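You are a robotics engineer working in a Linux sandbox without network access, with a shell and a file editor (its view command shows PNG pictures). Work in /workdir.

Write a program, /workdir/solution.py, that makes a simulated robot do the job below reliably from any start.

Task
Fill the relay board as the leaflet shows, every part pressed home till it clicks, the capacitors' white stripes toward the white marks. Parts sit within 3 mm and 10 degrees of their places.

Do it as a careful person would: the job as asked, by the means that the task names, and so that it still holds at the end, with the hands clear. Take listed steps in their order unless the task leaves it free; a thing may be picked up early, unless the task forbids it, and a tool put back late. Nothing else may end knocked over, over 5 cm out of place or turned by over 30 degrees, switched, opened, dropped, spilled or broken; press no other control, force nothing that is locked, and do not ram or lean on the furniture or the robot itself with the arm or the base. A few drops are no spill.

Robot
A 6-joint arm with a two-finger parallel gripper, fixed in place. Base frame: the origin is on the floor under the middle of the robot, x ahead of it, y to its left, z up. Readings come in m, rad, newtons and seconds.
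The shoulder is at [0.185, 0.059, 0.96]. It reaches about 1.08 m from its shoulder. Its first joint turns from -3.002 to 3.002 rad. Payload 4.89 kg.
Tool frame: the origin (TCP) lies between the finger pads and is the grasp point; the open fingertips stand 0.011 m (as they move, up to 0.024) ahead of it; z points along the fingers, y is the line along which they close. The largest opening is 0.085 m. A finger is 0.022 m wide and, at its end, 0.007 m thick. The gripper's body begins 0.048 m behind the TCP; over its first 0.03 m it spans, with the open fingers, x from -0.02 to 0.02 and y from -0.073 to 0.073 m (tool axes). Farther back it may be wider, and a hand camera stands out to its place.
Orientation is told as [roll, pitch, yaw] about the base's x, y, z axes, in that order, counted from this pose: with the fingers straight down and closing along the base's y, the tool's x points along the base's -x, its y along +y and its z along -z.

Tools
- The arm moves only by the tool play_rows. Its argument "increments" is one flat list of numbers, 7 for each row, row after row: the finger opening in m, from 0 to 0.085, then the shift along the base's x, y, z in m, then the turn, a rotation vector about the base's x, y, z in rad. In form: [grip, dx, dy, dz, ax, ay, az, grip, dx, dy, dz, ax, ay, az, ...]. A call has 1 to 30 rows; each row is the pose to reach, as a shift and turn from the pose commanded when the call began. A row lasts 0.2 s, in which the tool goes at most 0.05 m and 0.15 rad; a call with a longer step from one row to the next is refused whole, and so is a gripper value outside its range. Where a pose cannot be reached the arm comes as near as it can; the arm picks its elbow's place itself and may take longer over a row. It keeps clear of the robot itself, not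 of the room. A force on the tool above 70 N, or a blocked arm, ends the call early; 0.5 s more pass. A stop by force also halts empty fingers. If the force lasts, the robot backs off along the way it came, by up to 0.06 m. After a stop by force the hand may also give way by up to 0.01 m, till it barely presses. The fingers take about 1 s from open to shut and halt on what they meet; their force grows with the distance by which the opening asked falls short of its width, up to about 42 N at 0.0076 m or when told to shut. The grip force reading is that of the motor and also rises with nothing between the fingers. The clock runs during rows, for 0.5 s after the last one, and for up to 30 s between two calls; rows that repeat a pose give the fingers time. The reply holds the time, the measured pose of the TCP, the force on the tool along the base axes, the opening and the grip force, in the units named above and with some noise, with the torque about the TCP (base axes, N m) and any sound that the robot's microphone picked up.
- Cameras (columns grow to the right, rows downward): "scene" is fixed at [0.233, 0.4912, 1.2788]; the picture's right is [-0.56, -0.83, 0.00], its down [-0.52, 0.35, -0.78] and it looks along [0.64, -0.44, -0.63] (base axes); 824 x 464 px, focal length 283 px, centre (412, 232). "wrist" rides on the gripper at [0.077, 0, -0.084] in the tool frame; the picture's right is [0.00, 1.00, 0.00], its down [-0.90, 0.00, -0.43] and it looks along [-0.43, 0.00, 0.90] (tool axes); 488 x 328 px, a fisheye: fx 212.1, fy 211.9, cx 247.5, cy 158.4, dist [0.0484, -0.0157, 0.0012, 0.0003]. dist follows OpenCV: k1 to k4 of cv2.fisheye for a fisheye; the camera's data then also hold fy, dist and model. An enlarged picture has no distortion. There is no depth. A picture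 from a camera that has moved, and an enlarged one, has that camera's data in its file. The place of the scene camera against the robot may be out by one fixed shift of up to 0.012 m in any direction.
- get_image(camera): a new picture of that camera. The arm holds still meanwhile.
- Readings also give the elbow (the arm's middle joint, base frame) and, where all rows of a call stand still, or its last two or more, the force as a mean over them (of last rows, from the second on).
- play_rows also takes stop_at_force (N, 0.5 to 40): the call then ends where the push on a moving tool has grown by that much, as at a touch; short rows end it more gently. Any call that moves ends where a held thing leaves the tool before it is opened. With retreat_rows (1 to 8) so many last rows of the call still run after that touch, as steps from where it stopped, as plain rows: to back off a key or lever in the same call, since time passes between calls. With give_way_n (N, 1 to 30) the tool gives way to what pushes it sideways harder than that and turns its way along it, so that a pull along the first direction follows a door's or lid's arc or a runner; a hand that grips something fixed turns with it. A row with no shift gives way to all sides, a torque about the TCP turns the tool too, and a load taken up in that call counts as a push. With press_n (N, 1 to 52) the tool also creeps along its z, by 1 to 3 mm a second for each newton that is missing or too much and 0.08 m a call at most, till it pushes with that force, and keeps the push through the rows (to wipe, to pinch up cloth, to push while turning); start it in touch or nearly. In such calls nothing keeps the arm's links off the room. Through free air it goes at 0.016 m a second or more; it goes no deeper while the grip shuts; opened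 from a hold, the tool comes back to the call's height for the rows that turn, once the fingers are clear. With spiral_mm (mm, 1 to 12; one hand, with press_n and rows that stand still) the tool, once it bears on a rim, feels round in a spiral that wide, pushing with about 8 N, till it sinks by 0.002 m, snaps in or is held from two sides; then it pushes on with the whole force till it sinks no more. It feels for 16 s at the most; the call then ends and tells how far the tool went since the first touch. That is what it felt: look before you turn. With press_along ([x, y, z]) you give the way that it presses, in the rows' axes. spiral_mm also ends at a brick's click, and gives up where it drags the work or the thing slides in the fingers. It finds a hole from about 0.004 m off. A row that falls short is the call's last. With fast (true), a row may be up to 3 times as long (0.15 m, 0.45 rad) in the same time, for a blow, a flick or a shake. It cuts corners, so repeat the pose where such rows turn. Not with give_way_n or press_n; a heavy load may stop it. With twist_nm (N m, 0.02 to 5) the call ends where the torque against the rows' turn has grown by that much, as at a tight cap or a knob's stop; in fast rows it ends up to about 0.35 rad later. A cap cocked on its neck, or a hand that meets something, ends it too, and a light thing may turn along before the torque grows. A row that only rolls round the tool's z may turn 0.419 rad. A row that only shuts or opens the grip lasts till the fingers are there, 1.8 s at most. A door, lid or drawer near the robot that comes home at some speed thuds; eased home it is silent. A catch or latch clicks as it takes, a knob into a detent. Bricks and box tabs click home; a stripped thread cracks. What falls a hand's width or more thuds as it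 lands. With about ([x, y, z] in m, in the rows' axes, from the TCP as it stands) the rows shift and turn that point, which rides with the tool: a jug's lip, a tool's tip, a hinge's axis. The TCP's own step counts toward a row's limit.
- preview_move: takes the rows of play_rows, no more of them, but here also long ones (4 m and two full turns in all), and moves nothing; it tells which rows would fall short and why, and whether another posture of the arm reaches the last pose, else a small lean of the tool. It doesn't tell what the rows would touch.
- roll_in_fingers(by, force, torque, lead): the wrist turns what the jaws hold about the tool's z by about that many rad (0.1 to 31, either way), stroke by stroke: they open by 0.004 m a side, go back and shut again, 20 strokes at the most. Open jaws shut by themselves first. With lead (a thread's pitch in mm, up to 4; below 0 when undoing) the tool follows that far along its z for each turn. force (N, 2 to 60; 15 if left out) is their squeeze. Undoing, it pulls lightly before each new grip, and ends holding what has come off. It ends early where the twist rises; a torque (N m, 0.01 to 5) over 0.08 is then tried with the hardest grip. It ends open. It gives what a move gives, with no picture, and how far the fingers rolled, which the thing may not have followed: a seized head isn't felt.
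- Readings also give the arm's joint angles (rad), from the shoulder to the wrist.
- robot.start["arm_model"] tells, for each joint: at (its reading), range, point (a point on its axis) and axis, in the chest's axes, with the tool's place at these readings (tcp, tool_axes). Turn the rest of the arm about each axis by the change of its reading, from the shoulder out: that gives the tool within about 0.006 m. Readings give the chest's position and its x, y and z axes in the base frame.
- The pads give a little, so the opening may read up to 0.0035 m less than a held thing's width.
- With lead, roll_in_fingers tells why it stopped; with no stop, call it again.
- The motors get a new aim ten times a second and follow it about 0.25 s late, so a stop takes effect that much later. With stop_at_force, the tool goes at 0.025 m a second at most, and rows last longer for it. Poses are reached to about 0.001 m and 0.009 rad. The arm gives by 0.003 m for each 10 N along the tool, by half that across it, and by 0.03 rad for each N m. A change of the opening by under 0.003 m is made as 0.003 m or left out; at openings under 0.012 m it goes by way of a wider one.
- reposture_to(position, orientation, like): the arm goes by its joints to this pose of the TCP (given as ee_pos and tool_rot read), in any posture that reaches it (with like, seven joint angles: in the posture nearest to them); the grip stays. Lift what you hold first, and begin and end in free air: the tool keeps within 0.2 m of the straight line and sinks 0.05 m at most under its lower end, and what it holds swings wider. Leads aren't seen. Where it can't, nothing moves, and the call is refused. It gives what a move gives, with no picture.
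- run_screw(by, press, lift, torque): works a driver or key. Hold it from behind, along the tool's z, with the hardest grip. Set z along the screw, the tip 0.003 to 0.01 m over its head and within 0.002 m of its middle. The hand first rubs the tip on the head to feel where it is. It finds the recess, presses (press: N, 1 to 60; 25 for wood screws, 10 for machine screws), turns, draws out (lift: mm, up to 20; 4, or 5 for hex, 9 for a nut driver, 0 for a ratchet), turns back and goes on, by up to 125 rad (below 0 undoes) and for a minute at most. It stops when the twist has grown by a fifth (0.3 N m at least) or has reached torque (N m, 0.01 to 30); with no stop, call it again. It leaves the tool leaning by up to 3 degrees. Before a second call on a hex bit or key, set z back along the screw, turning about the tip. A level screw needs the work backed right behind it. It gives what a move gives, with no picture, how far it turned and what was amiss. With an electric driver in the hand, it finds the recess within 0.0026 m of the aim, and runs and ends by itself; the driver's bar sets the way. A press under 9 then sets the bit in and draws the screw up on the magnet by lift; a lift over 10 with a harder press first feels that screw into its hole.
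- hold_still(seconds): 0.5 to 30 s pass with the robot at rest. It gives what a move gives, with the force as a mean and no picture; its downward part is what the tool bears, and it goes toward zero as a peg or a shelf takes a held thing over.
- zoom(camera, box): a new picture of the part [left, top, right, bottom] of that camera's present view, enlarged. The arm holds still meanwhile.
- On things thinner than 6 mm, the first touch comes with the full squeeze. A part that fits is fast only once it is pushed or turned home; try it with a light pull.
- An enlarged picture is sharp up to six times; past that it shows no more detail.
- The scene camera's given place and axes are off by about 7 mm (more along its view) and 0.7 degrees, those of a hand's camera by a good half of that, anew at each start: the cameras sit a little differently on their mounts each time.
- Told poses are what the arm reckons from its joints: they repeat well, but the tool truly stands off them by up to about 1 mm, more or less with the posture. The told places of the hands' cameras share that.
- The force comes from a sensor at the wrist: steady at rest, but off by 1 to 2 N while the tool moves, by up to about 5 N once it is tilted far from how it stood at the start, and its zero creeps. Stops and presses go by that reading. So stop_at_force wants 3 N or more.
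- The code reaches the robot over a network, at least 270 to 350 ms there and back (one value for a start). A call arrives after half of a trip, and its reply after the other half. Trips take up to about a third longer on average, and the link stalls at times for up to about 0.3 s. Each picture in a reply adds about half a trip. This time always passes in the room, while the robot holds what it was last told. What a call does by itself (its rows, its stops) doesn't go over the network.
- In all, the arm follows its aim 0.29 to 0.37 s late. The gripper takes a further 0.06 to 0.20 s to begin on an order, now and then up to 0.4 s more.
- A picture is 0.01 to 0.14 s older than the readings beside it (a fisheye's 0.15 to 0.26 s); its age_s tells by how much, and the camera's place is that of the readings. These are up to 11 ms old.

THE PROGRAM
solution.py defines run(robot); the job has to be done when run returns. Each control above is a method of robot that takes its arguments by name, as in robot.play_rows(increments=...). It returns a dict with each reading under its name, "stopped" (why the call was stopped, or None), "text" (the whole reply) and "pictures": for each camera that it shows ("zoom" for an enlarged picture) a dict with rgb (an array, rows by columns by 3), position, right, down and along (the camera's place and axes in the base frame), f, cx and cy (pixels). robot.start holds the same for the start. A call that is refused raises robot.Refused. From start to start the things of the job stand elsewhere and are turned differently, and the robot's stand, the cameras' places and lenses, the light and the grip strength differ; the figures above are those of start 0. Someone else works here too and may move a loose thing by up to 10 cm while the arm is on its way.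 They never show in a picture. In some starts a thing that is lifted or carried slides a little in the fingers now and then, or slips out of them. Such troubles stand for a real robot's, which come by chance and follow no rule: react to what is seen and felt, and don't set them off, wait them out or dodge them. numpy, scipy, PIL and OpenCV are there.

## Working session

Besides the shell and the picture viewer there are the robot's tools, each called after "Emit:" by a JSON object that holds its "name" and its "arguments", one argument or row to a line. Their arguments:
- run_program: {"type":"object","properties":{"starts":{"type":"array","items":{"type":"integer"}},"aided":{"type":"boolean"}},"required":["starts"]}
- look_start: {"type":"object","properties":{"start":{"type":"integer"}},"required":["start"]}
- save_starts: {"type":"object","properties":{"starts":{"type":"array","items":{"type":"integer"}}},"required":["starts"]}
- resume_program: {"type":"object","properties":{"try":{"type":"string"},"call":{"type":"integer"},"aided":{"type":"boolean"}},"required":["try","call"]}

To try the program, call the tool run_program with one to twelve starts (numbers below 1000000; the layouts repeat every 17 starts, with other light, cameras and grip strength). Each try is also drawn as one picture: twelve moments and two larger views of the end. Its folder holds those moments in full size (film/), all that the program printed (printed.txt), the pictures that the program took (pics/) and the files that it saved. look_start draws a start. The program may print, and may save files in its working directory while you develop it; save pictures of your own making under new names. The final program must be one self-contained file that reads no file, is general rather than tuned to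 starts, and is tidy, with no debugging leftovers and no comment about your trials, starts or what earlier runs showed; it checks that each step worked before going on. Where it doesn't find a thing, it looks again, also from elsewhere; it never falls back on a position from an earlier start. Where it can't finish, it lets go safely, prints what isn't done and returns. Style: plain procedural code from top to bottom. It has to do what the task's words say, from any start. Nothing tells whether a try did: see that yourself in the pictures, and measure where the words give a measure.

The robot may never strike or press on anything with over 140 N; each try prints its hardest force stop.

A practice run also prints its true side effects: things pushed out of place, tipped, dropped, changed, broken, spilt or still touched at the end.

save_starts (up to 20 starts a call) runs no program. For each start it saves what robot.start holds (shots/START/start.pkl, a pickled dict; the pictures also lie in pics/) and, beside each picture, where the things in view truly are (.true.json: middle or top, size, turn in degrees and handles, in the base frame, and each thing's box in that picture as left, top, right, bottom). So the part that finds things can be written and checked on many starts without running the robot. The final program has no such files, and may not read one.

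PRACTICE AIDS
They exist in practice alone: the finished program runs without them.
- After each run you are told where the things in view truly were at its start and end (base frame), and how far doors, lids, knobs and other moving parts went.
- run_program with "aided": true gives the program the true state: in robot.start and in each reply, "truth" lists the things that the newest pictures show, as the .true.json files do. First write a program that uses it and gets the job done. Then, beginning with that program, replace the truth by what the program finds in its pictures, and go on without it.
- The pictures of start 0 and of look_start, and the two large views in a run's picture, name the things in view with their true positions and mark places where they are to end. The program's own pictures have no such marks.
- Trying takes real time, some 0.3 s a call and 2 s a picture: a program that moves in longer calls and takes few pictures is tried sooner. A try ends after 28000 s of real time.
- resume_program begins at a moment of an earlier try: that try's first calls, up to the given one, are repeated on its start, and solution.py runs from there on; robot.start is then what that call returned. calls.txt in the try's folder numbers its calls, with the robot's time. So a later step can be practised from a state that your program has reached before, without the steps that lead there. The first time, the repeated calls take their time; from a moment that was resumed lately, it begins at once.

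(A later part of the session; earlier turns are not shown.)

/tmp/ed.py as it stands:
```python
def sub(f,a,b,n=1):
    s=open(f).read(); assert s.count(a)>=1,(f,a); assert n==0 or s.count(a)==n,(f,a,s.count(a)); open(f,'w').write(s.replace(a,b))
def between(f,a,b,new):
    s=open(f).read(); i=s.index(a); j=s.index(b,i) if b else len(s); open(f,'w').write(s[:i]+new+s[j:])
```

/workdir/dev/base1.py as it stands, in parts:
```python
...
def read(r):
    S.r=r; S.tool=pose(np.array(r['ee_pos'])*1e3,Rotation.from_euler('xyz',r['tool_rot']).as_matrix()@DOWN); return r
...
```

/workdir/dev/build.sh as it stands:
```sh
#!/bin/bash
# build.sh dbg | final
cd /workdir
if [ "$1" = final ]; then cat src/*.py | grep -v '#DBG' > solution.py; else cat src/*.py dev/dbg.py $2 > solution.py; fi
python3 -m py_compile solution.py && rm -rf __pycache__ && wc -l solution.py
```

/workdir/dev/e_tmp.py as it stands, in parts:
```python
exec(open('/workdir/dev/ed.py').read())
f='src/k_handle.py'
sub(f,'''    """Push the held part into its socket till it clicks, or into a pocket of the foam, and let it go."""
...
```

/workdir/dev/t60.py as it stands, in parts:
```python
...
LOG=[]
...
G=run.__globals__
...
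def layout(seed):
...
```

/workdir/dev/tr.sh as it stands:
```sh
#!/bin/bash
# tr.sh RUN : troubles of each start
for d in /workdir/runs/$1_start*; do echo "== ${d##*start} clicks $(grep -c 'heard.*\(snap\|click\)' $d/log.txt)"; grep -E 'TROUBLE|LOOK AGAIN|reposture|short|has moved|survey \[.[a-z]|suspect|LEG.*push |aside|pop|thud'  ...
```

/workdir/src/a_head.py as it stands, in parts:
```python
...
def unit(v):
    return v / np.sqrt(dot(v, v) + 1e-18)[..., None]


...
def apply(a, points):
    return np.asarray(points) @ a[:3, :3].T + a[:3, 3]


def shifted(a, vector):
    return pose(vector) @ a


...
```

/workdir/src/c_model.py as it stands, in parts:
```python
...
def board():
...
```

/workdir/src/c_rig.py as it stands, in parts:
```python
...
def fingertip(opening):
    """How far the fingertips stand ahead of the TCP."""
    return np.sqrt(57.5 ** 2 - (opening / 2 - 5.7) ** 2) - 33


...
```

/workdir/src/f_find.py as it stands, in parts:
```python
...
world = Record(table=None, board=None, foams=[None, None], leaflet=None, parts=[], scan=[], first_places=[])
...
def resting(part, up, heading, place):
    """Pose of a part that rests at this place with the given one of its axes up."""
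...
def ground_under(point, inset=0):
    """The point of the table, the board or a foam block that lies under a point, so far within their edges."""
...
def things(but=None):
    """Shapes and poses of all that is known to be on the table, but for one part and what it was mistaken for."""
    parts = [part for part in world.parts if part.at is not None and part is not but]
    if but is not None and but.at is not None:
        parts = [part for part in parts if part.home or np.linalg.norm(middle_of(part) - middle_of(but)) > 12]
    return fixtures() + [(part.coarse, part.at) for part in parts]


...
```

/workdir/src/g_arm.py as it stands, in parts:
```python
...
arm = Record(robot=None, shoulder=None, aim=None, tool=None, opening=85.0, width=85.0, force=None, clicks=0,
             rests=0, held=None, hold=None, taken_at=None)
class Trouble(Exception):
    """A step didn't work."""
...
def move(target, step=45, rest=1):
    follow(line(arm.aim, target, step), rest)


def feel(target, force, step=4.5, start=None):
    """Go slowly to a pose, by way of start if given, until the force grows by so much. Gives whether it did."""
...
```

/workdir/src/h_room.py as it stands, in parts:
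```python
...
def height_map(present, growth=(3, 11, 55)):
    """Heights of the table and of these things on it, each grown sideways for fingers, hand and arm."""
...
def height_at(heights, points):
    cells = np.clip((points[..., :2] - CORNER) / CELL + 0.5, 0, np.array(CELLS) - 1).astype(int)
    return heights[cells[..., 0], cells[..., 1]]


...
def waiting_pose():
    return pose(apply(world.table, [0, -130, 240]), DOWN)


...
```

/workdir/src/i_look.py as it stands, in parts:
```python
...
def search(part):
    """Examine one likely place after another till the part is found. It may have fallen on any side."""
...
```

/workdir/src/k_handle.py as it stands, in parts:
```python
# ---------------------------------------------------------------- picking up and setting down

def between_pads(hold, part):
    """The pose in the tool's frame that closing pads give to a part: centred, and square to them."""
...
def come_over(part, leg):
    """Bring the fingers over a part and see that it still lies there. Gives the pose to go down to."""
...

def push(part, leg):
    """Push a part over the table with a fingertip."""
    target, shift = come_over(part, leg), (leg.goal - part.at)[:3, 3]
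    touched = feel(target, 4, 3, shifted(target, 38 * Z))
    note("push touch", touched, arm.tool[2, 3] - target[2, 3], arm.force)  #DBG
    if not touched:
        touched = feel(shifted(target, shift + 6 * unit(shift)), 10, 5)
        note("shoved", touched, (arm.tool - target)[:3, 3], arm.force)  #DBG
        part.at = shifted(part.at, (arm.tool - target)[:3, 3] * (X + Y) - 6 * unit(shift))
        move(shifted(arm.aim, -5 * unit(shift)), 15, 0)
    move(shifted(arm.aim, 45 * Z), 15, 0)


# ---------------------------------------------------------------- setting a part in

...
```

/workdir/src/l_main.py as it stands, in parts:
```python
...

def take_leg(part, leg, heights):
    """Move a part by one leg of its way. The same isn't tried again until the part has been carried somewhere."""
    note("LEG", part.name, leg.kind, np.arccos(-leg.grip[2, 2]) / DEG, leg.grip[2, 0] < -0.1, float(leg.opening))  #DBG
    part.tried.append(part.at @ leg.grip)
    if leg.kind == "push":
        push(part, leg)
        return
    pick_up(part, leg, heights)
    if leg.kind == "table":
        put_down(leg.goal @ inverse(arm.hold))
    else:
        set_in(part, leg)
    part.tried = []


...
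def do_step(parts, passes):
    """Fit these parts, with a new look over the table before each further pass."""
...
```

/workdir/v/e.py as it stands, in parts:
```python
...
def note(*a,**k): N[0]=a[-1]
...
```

View /workdir/v/a.png

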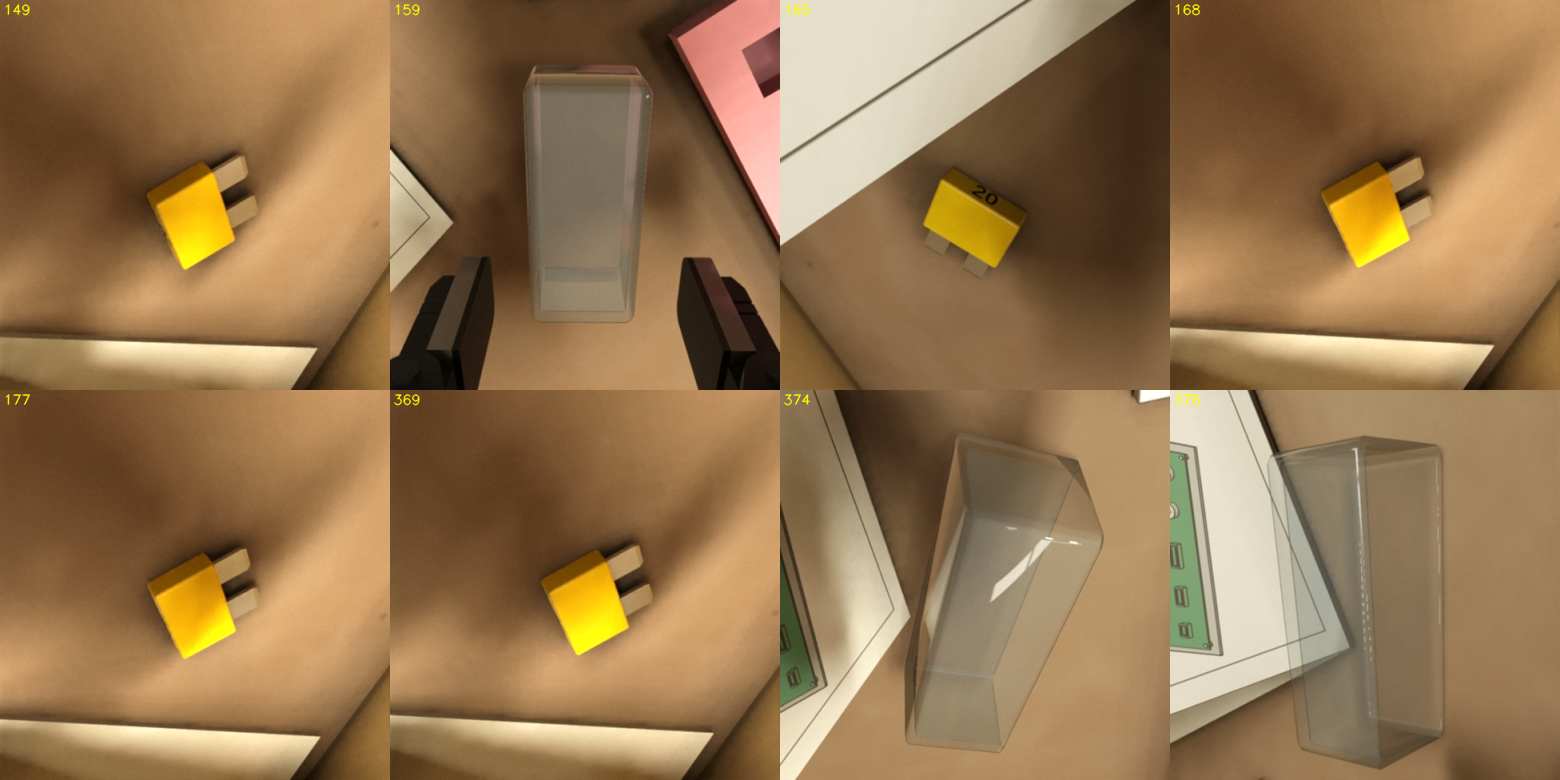

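```bash
cd /workdir && export OMP_NUM_THREADS=1 OPENBLAS_NUM_THREADS=1; cp -r src old/src_035; grep -n "guesses" src/*.py; cat dev/ed.py; cat dev/t60.py; dev/tr.sh 035 | cut -c1-200
```

```text
src/c_model.py:83:                  at=None, last_seen=None, home=False, guesses=[], tried=[], trouble="it wasn't tried")
src/i_look.py:244:        part.guesses.append((match, part.at))
src/i_look.py:273:    match, part.at = max(part.guesses, key=lambda guess: guess[0], default=(0, None))
src/l_main.py:37:        part.guesses = []
def sub(f,a,b,n=1):
    s=open(f).read(); assert s.count(a)>=1,(f,a); assert n==0 or s.count(a)==n,(f,a,s.count(a)); open(f,'w').write(s.replace(a,b))
def between(f,a,b,new):
    s=open(f).read(); i=s.index(a); j=s.index(b,i) if b else len(s); open(f,'w').write(s[:i]+new+s[j:])
# the whole control loop on made-up layouts, with an ideal robot and ideal sight
from t4 import *
import traceback
LOG=[]
def note(*a,**k):
    if a[0]=='halfway' and a[1:]!=(9,0): LOG.append(f'hw{a[1]}/{a[2]}<'+[f.name for f in traceback.extract_stack()][-5 if traceback.extract_stack()[-3].name=='<genexpr>' else -4])
    if a[0] in('TROUBLE','LOOK AGAIN','reposture'): LOG.append(' '.join(map(str,a[:4])).strip())
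    if a[0]=='LEG' and a[2] in('push','aside'): LOG.append(f'{a[2]}:{a[1]}')
    if a[0]=='LEG': N[0]+=1
_tb=traceback; _D=Record(joints=None); N=[0]
BOARDS=[pickle.load(open(f'dev/world{s}.pkl','rb')) for s in range(17)]
cameras.mount=pickle.load(open('runs/023_start2008/log.pkl','rb'))['state']['mount']
class _R:
    Refused=KeyError; start={'joint angles':[]}
    def reposture_to(s,**k): return dict(ee_pos=waiting_pose()[:3,3]/1000,tool_rot=[0,0,0],gripper_width=arm.width/1000,wrist_force=[0,0,0])
arm.robot=_R()
G=run.__globals__
def play(poses,**o):
    arm.aim=arm.tool=poses[-1]
    if arm.opening>0: arm.width=arm.opening
    elif CUR: arm.width=pad_face(CUR[0],nearest_side(CUR[0],CUR[1].grip[:3,1]))[0]
    else: arm.width=0
    arm.force=np.zeros(3); return None
CUR=[]
_pick=pick_up
def pick_up(part,leg,heights):
    CUR[:]=[part,leg]
    try: _pick(part,leg,heights)
    finally: pass
_push=push
def push(part,leg):
    CUR[:]=[]; _push(part,leg); part.at=leg.goal
_down=put_down
def put_down(tool):
    p=arm.held; _down(tool); p.at=levelled(p,shifted(p.at,4*Z))
def picture(point,radius): return Record(camera=arm.tool@cameras.mount,tool=arm.tool,hand=[],point=point)
def press(part,goal):
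    move(goal@inverse(arm.hold)); part.at,part.home=goal,True; return True
def search(part):
    part.at=part.guesses[-1][1] if part.guesses else None; LOG.append('FEWVIEWS '+part.name)
def look_again(): pass
G.update(note=note,_tb=_tb,_D=_D,play=play,pick_up=pick_up,push=push,put_down=put_down,picture=picture,press=press,search=search,look_again=look_again,
  fit_closely=lambda p,v:(2,1,1),check_hold=lambda d:None,check_host=lambda f,at,g:at,refine=lambda f,at,*a,**k:at,edge_support=lambda *a,**k:(1,1))
def layout(seed):
    r=np.random.default_rng(seed); a,b=r.integers(17,size=2); c=r.integers(17)
    board,leaflet,foams,ats=BOARDS[a]; to=shifted(board,np.r_[BOARDS[b][0][0,3]-board[0,3],BOARDS[c][0][1,3]-board[1,3],0]); T=to@inverse(board)
    world.board=world.table=to; world.leaflet=T@leaflet; world.foams=[T@f for f in foams]; world.parts=leaflet_parts()
    for p,at in zip(world.parts,ats): p.at=T@at
    for p in world.parts:
        flat=angle(p.at,levelled(p,p.at))<3*DEG and ground_under(middle_of(p))[2]<to[2,3]+1
        H=height_map(things(but=p),(3,))[0]
        for k in range(12 if flat else 0):
            m=middle_of(p); at=pose(m+np.r_[r.normal(0,25,2),0],turn(Z*r.uniform(0,6.3)))@pose(-m)@p.at
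            far=np.hypot(*(apply(at,p.middle)[:2]-[60,0]))
            if height_at(H,apply(at,p.skin)).max()<to[2,3]+1 and on_table(apply(at,p.middle),35) and (far<1040 and far>380): p.at=at; break
    return a
if __name__=='__main__':
  for seed in range(int(sys.argv[1]),int(sys.argv[2])):
    a=layout(seed); LOG.clear(); N[0]=0; t0=time.process_time(); first=[middle_of(p) for p in world.parts]
    arm.aim=arm.tool=waiting_pose(); arm.held=None; arm.opening=arm.width=85.
    try:
        for step in sorted({p.step for p in world.parts}): do_step([p for p in world.parts if p.step==step],1)
        do_step(world.parts,1)
    except Exception: LOG.append(traceback.format_exc()[-400:])
    left=[f'{p.name}@{m[:2].round()}r{np.hypot(m[0]-60,m[1]):.0f}' for p,m in zip(world.parts,first) if not p.home]
    seen=[]; [seen.append(x) for x in LOG if x not in seen]
    print(seed,f'w{a}',world.board[:2,3].round(-1),f'{N[0]} legs {time.process_time()-t0:.0f}s','; '.join(seen)[:330],'LEFT' if left else '',*left,flush=True)
== 5000 clicks 18
139 TROUBLE yellow fuse the fingers didn't close on it 
152 suspect yellow fuse 1.75 [-418.12 145.30 4.33]
== 6001 clicks 18
270 TROUBLE heat sink it doesn't click; it may be upside down 
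523 TROUBLE 4-way plug it didn't go in 
== 6002 clicks 18
229 TROUBLE heat sink it doesn't click; it may be upside down 
== 6003 clicks 18
188 TROUBLE red fuse it slipped out of the fingers 
195 suspect red fuse 2.10 [-218.26 -95.84 4.79]
== 6004 clicks 18
294 TROUBLE heat sink it doesn't click; it may be upside down 
== 6005 clicks 18
294 TROUBLE heat sink it slipped out of the fingers 
301 suspect heat sink 1.18 [96.38 46.38 28.08]
318 TROUBLE heat sink it doesn't click; it may be upside down 
387 TROUBLE capacitor it slipped out of the fingers 
394 suspect capacitor 1.39 [169.79 112.74 11.68]
== 6006 clicks 7
156 LEG fuse cover aside 0.00 False 0.00
162 TROUBLE yellow fuse it slipped out of the fingers 
168 LEG yellow fuse push 68.59 False 0.00
177 LEG yellow fuse push 68.79 True 0.00
186 LEG yellow fuse push 68.86 True 0.00
195 LEG yellow fuse push 68.64 True 0.00
204 LEG yellow fuse push 68.55 False 0.00
213 LEG yellow fuse push 68.63 True 0.00
222 LEG yellow fuse push 68.49 True 0.00
225 TROUBLE yellow fuse no way to its socket was found 
231 LEG yellow fuse push 68.68 True 0.00
240 LEG yellow fuse push 68.65 True 0.00
249 LEG yellow fuse push 68.68 True 0.00
258 LEG yellow fuse push 68.71 True 0.00
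267 LEG yellow fuse push 68.67 True 0.00
276 LEG yellow fuse push 68.66 True 0.00
285 LEG yellow fuse push 68.47 True 0.00
288 TROUBLE yellow fuse no way to its socket was found 
343 LOOK AGAIN
363 has moved capacitor [8.67 254.42 -1.30]
363 has moved capacitor [-8.92 -254.74 -0.25]
380 LEG fuse cover aside 0.00 False 0.00
394 LEG yellow fuse push 68.65 False 0.00
405 LEG yellow fuse push 53.53 True 85.00
== 6007 clicks 18
267 TROUBLE fuse cover the fingers didn't close on it 
```

```bash
cd /workdir && export OMP_NUM_THREADS=1 OPENBLAS_NUM_THREADS=1; python3 - <<'E'
exec(open('dev/ed.py').read())
sub('src/l_main.py','''def take_leg(part, leg, heights):''','''def find_strays():
    """Look for the parts that have just been dropped or moved, so that the hand can keep clear of them."""
    for part in world.parts:
        if part.at is None and part.last_seen is not None:
            part.guesses = []
            with suppress(Trouble):
                search(part)


def take_leg(part, leg, heights):''')
sub('src/l_main.py','''            search(part)
        heights = height_map(things(but=part))''','''            search(part)
        find_strays()
        heights = height_map(things(but=part))''')
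between('src/k_handle.py','def push(part, leg):','\n\n# ------','''def push(part, leg):
    """Push a part over the table with a fingertip."""
    target, shift = come_over(part, leg), (leg.goal - part.at)[:3, 3]
    blocked = feel(target, 4, 3, shifted(target, 38 * Z))
    note("push touch", blocked, arm.tool[2, 3] - target[2, 3], arm.force)  #DBG
    if not blocked:
        feel(shifted(target, shift + 6 * unit(shift)), 10, 5)
        note("shoved", (arm.tool - target)[:3, 3], arm.force)  #DBG
        part.at = shifted(part.at, (arm.tool - target)[:3, 3] * (X + Y) - 6 * unit(shift))
        move(shifted(arm.aim, -5 * unit(shift)), 15, 0)
    move(shifted(arm.aim, 45 * Z), 15, 0)
    if blocked:
        raise Trouble("the fingers didn't get down beside it")
''')
E
diff -r old/src_035 src; grep -h "push touch" runs/0[23]*/log.txt | awk '{print $4,$5}' | sort | uniq -c | sort -k2,2 -k3,3n | tr '\n' ';' | cut -c1-1500; echo; grep -l "push touch True" runs/*/log.txt
```

```text
diff -r old/src_035/k_handle.py src/k_handle.py
81,85c81,85
<     touched = feel(target, 4, 3, shifted(target, 38 * Z))
<     note("push touch", touched, arm.tool[2, 3] - target[2, 3], arm.force)  #DBG
<     if not touched:
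<         touched = feel(shifted(target, shift + 6 * unit(shift)), 10, 5)
<         note("shoved", touched, (arm.tool - target)[:3, 3], arm.force)  #DBG
---
>     blocked = feel(target, 4, 3, shifted(target, 38 * Z))
>     note("push touch", blocked, arm.tool[2, 3] - target[2, 3], arm.force)  #DBG
>     if not blocked:
>         feel(shifted(target, shift + 6 * unit(shift)), 10, 5)
>         note("shoved", (arm.tool - target)[:3, 3], arm.force)  #DBG
88a89,90
>     if blocked:
>         raise Trouble("the fingers didn't get down beside it")
diff -r old/src_035/l_main.py src/l_main.py
17a18,26
> def find_strays():
>     """Look for the parts that have just been dropped or moved, so that the hand can keep clear of them."""
>     for part in world.parts:
>         if part.at is None and part.last_seen is not None:
>             part.guesses = []
>             with suppress(Trouble):
>                 search(part)
> 
> 
39a49
>         find_strays()
      2 False -0.46;      1 False -0.42;      1 False -0.39;      1 False -0.34;      1 False -0.32;      1 False -0.26;      1 False -0.25;      1 False -0.18;      1 False -0.16;      4 False -0.12;      1 False -0.10;      1 False -0.09;      1 False -0.07;      4 False -0.06;      1 False -0.04;      3 False -0.02;      1 False 0.04;      1 False 0.12;      1 False 0.14;      1 False 0.15;      1 False 0.17;      1 False 0.18;      1 False 0.24;      1 False 0.31;      2 False 0.34;      1 False 0.38;      1 False 0.44;      1 False 0.47;      1 False 0.49;      1 False 0.54;      1 False 0.71;      1 False 0.79;      1 True 0.96;      1 True 1.59;      1 True 11.36;      1 True 11.93;      1 True 12.00;      1 True 12.15;      1 True 12.25;      1 True 12.36;      2 True 12.86;      1 True 13.06;      1 True 13.16;      2 True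 13.26;      1 True 13.46;      1 True 13.56;

runs/021_start43/log.txt
runs/035_start6006/log.txt
```

```bash
cd /workdir && export OMP_NUM_THREADS=1 OPENBLAS_NUM_THREADS=1; dev/build.sh dbg; grep -n -i "cover" src/c_model.py; head -20 dev/t4.py; grep -h "LEG fuse cover" runs/0[23]*/log.txt | awk '{print $5}' | sort | uniq -c
```

```text
2113 solution.py
41:def cover(colour):
94:    parts.append(new_part("fuse cover", 4, cover("clear"), (-78, 0, 18.8), (), (Z,), 2, 31.4))
from lib import *
TR=pickle.load(open('dev/truth.pkl','rb')); BB=pickle.load(open('dev/boards.pkl','rb'))
NAMES={'clear fuse cover':'fuse cover','gold heat sink':'heat sink','purple capacitor':'capacitor','cream timer module':'timer','two-way terminal plug':'2-way plug','three-way terminal plug':'3-way plug','four-way terminal plug':'4-way plug','small red knob':'red knob','small white knob':'white knob'}
PARTS={p.name:p for p in leaflet_parts()}
def setup(s):
    b,err,white=BB[s]; cameras.white['wrist']=white; V=tiles(s)
    for v in V: v.camera=v.told@err
    return b,V
if __name__=='__main__':
    L=pickle.load(open('runs/005_start0/log.pkl','rb')); P0=pickle.load(open('dev/parts0.pkl','rb')); cameras.white['wrist']=BB[0][2]; err=nudged(np.eye(4),CAL0); ims=[]
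    for tag,name in (('relay','blue relay'),('fuse','red fuse'),('timer','timer'),('cap','capacitor'),('plug4','4-way plug'),('sink','heat sink'),('knob','white knob'),('cover','fuse cover')):
        V=[mkview(p,err) for p in L if p['tag']==tag]; part=PARTS[name]; ref=P0[tag][1]
        for pair in ((1,2),(-1,-2),(0,1),(0,-1)):
            t0=time.time(); W=[V[i] for i in pair]; c=apply(ref,part.middle); c[2]=740; c[:2]+=np.random.randn(2)*2.5
            at,sc,lead=search(part,c,W); w=min(same_ways(part),key=lambda w:angle(at@w,ref))
            print(f'{name:12s}',pair,twist_between(ref,at@w)*[1,1,1,57,57,57],f'score {sc:.2f} lead {lead:.2f} sup {edge_support(part.form,at,W)[0]:.2f} {time.time()-t0:.1f}s')
      9 aside
     69 socket
     15 table
```

```bash
cd /workdir && export OMP_NUM_THREADS=1 OPENBLAS_NUM_THREADS=1; cat dev/t69.py | head -40; sed -n 38,100p src/c_model.py
```

```text
# a part has fallen on any side, on the table or on the board; the parts before it are seated
from t60 import *
import collections
res=collections.Counter()
for seed in range(int(sys.argv[1]),int(sys.argv[2])):
    layout(1000+seed); r=np.random.default_rng(seed); k=seed%18; p=world.parts[k]
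    for q in world.parts[:k]: q.at,q.home=world.board@q.socket,True
    H=height_map(things(but=p),(3,))[0]; onboard=seed//18%2
    for _ in range(3000):
        up=[Z,-Z,X,-X,Y,-Y][r.integers(6)]
        if p.pockets and up is Z: continue
        xy=r.uniform([-135,-90],[135,90]) if onboard else r.uniform([-330,-160],[330,150])
        g=ground_under(apply(world.board,[*xy,0])); at=resting(p,up,r.uniform(0,6.3),g)
        if (g[2]>world.board[2,3]+5)==onboard and abs(height_at(H,apply(at,p.skin))-g[2]).max()<1: break
    else: continue
    p.at=at; LOG.clear(); N[0]=0; arm.aim=arm.tool=waiting_pose(); arm.held=None; arm.opening=arm.width=85.; t0=time.time()
    try: do_step([p],1)
    except Exception: LOG.append(traceback.format_exc()[-300:])
    res[onboard,p.home]+=1; seen=[]; [seen.append(x) for x in LOG if x not in seen]
    if not p.home or N[0]>4 or 'TROUBLE' in str(LOG): print(seed,p.name,'up',up.astype(int),'board' if onboard else 'table',xy.round(),N[0],'legs',p.home,f'{time.time()-t0:.0f}s','; '.join(seen).replace(p.name,'')[:110],flush=True)
print(dict(res))
    return [barrel(colour, 0, 0, 0, 20.5, 17.5, 0.4)]


def cover(colour):
    return [block(colour, 0, 0, 0, 95.1, 40.9, 37.3, 1.5)]


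def board():
    top = 16.6
    solids = [block("board", 0, 0, top - 1.6, 289.1, 199.2, 1.6), block("metal", 0, 0, 0, 308.9, 219, 4.9),
              block("black", -78, 0, top, 96, 42.1, 2.2), block("grey", -78, 0, top + 2.2, 88.3, 34.4, 10.5),
              block("grey", 98, 68, top, 54.4, 14.5, 8.8), block("black", 89.3, 68, top + 8.8, 24.6, 2.3, 0),
              block("black", 112.4, 68, top + 8.8, 12.8, 2.3, 0),
              block("black", 117, 0, top, 23.7, 13.6, 3.5), block("black", 117, 0, top + 3.5, 14.85, 4.85, 18.6)]
    for x in (-117, -71, -25, 21):
        solids.append(block("grey", x, 68, top, 27.5, 32.35, 8.8))
        solids += [block("black", x + side * dx, 68 + dy, top + 8.8, 6.5, 2.2, 0)
                   for side in (-1, 1) for dx, dy in ((6.8, 8), (4.25, -8))]
    solids += [block("black", x, y, top + 12.7, 2.2, 9.7, 0) for x in FUSE_PLACES for y in (-8, 8)]
    for x in (12, 62):
        solids.append(block("grey", x, 0, top, 27.4, 27.4, 7.3))
        solids += [block("black", x + dx, 0, top + 7.3, 3.7, 3.7, 0) for dx in (-5, 5)]
    for x, width in ((-118, 20.35), (-68, 28), (-8, 35.65)):
        solids += [block("green", x, -66, top, width, 14.2, 8.8), block("black", x, -66, top + 8.8, width - 5, 9.3, 0)]
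    for x in (58, 113):
        solids += [barrel("metal", x, -66, top, 21.6, 8.6), barrel("metal", x, -66, top + 8.6, 5.8, 15)]
    return solids


def foam(pockets):
    return [block("pink", 0, 0, 0, 196.3, 124.3, 18), *(block("black", x, y, 18, w, d, 0) for x, y, w, d in pockets)]


def new_part(name, step, solids, socket, pockets=(), rests=(X,), turns=1, depth=None, paint=()):
    """A part with its step in the leaflet, its socket (x, y, seat height) and its pockets (foam, x, y).

    rests are axes of the part that may point up where it lies, turns tells how many ways round it fits,
    and depth how far it goes in. Without pins, its two ends look alike.
    """
    form, body = shape(solids, 1.2, paint), shape([s for s in solids if s.colour != "metal"], 99)
    ways = np.array([pose(body.middle, turn(Z * 2 * np.pi * i / turns) @ turn(X * np.pi * end)) @ pose(-body.middle)
                     for i in range(turns) for end in range(1 if pockets else 2)])
    return Record(name=name, step=step, colour=solids[0].colour, form=form, coarse=shape(solids, 3, paint),
                  low=body.low, high=body.high, middle=body.middle, barrel=solids[0].barrel, skin=surface(solids, 4),
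                  socket=pose(socket), pockets=pockets, rests=list(rests), ways=ways, depth=depth or -form.low[2],
                  at=None, last_seen=None, home=False, guesses=[], tried=[], trouble="it wasn't tried")


def leaflet_parts():
    """The parts in the order of the leaflet's steps."""
    rolls = [turn(Z * a * DEG) @ -Y for a in (0, 120, 240)]
    stripe = [block("white", 0, -12.4, 1.3, 10.1, 2, 36.8)]
    parts = [new_part(f"{colour} relay", 2, relay(colour), (x, 68, 25.4), [(0, p, 36) for p in POCKET_PLACES])
             for colour, x in zip(("orange", "blue", "blue", "orange"), (-117, -71, -25, 21))]
    parts += [new_part(f"{colour} fuse", 3, fuse(colour), (x, 0, 29.3), [(0, p, -36) for p in POCKET_PLACES], turns=2)
              for colour, x in zip(("yellow", "green", "red", "blue"), FUSE_PLACES)]
    parts.append(new_part("fuse cover", 4, cover("clear"), (-78, 0, 18.8), (), (Z,), 2, 31.4))
    parts.append(new_part("heat sink", 5, heat_sink("gold"), (117, 0, 20.1), (), (X, Y), 2, 18.6))
    parts += [new_part("capacitor", 5, capacitor("purple"), (x, 0, 23.9), [(1, -72.9, 36), (1, 72.9, 36)], rolls,
                       paint=stripe) for x in (12, 62)]
    parts.append(new_part("timer", 5, timer("cream"), (98, 68, 25.4), [(1, 0, 36)], (Y,)))
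    parts += [new_part(f"{colour} knob", 6, knob(colour), (x, -66, 26), (), (Z,), 18, 14)
              for colour, x in (("red", 58), ("white", 113))]
```

```bash
cd /workdir && export OMP_NUM_THREADS=1 OPENBLAS_NUM_THREADS=1; cat > dev/t84.py <<'E'
# the cover has fallen on its side or end
from t60 import *
G['foam_has_moved']=lambda s:False
KINDS=[]
_n=G['note']
def note2(*a,**k):
    if a[0]=='LEG': KINDS.append(f'{a[2]}({a[3]:.0f},{a[5]:.0f})')
    _n(*a,**k)
G['note']=note2
for seed in range(int(sys.argv[1]),int(sys.argv[2])):
    layout(1000+seed); r=np.random.default_rng(seed); k=8; p=world.parts[k]
    for q in world.parts[:k]: q.at,q.home=world.board@q.socket,True
    H=height_map(things(but=p),(3,))[0]
    for _ in range(3000):
        up=[Y,-Y,Y,X][seed%4]
        xy=r.uniform([-400,-160],[330,150])
        g=ground_under(apply(world.board,[*xy,0])); at=resting(p,up,r.uniform(0,6.3),g)
        if (g[2]<world.board[2,3]+5) and abs(height_at(H,apply(at,p.skin))-g[2]).max()<1: break
    else: continue
    p.at=at; LOG.clear(); KINDS.clear(); N[0]=0; arm.aim=arm.tool=waiting_pose(); arm.held=None; arm.opening=arm.width=85.; t0=time.time()
    try: do_step([p],1)
    except Exception: LOG.append(traceback.format_exc()[-300:])
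    seen=[]; [seen.append(x) for x in LOG if x not in seen]
    print(seed,'up',up.astype(int),xy.round(),N[0],'legs',p.home,f'{time.time()-t0:.0f}s',*KINDS[:8],'; '.join(seen).replace(p.name,'')[:110],flush=True)
E
(timeout 250 python3 dev/t84.py 0 6 & timeout 250 python3 dev/t84.py 6 12; wait)
```

```text
6 up [0 1 0] [-310. -144.] 2 legs True 11s table(90,49) socket(40,53) 
0 up [0 1 0] [-254.  132.] 2 legs True 11s table(90,49) socket(40,53) 
7 up [1 0 0] [-396.   95.] 1 legs True 4s socket(40,53) 
1 up [ 0 -1  0] [-251.  -79.] 2 legs True 6s table(90,49) socket(40,53) 
8 up [0 1 0] [-265. -100.] 2 legs True 5s table(90,49) socket(40,53) 
2 up [0 1 0] [-263. -143.] 2 legs True 5s table(90,49) socket(40,53) 
3 up [1 0 0] [-337.  -87.] 1 legs True 1s socket(40,53) 
9 up [ 0 -1  0] [-308.  138.] 2 legs True 4s table(90,49) socket(40,53) 
10 up [0 1 0] [-298.  121.] 2 legs True 6s table(90,49) socket(40,53) 
4 up [0 1 0] [  50. -140.] 2 legs True 9s table(90,49) socket(40,53) 
11 up [1 0 0] [-379. -114.] 1 legs True 1s socket(40,53) 
5 up [ 0 -1  0] [-191. -143.] 2 legs True 7s table(90,49) socket(40,53) 
```

```bash
cd /workdir
dev/build.sh dbg
```

```text
2113 solution.py
```

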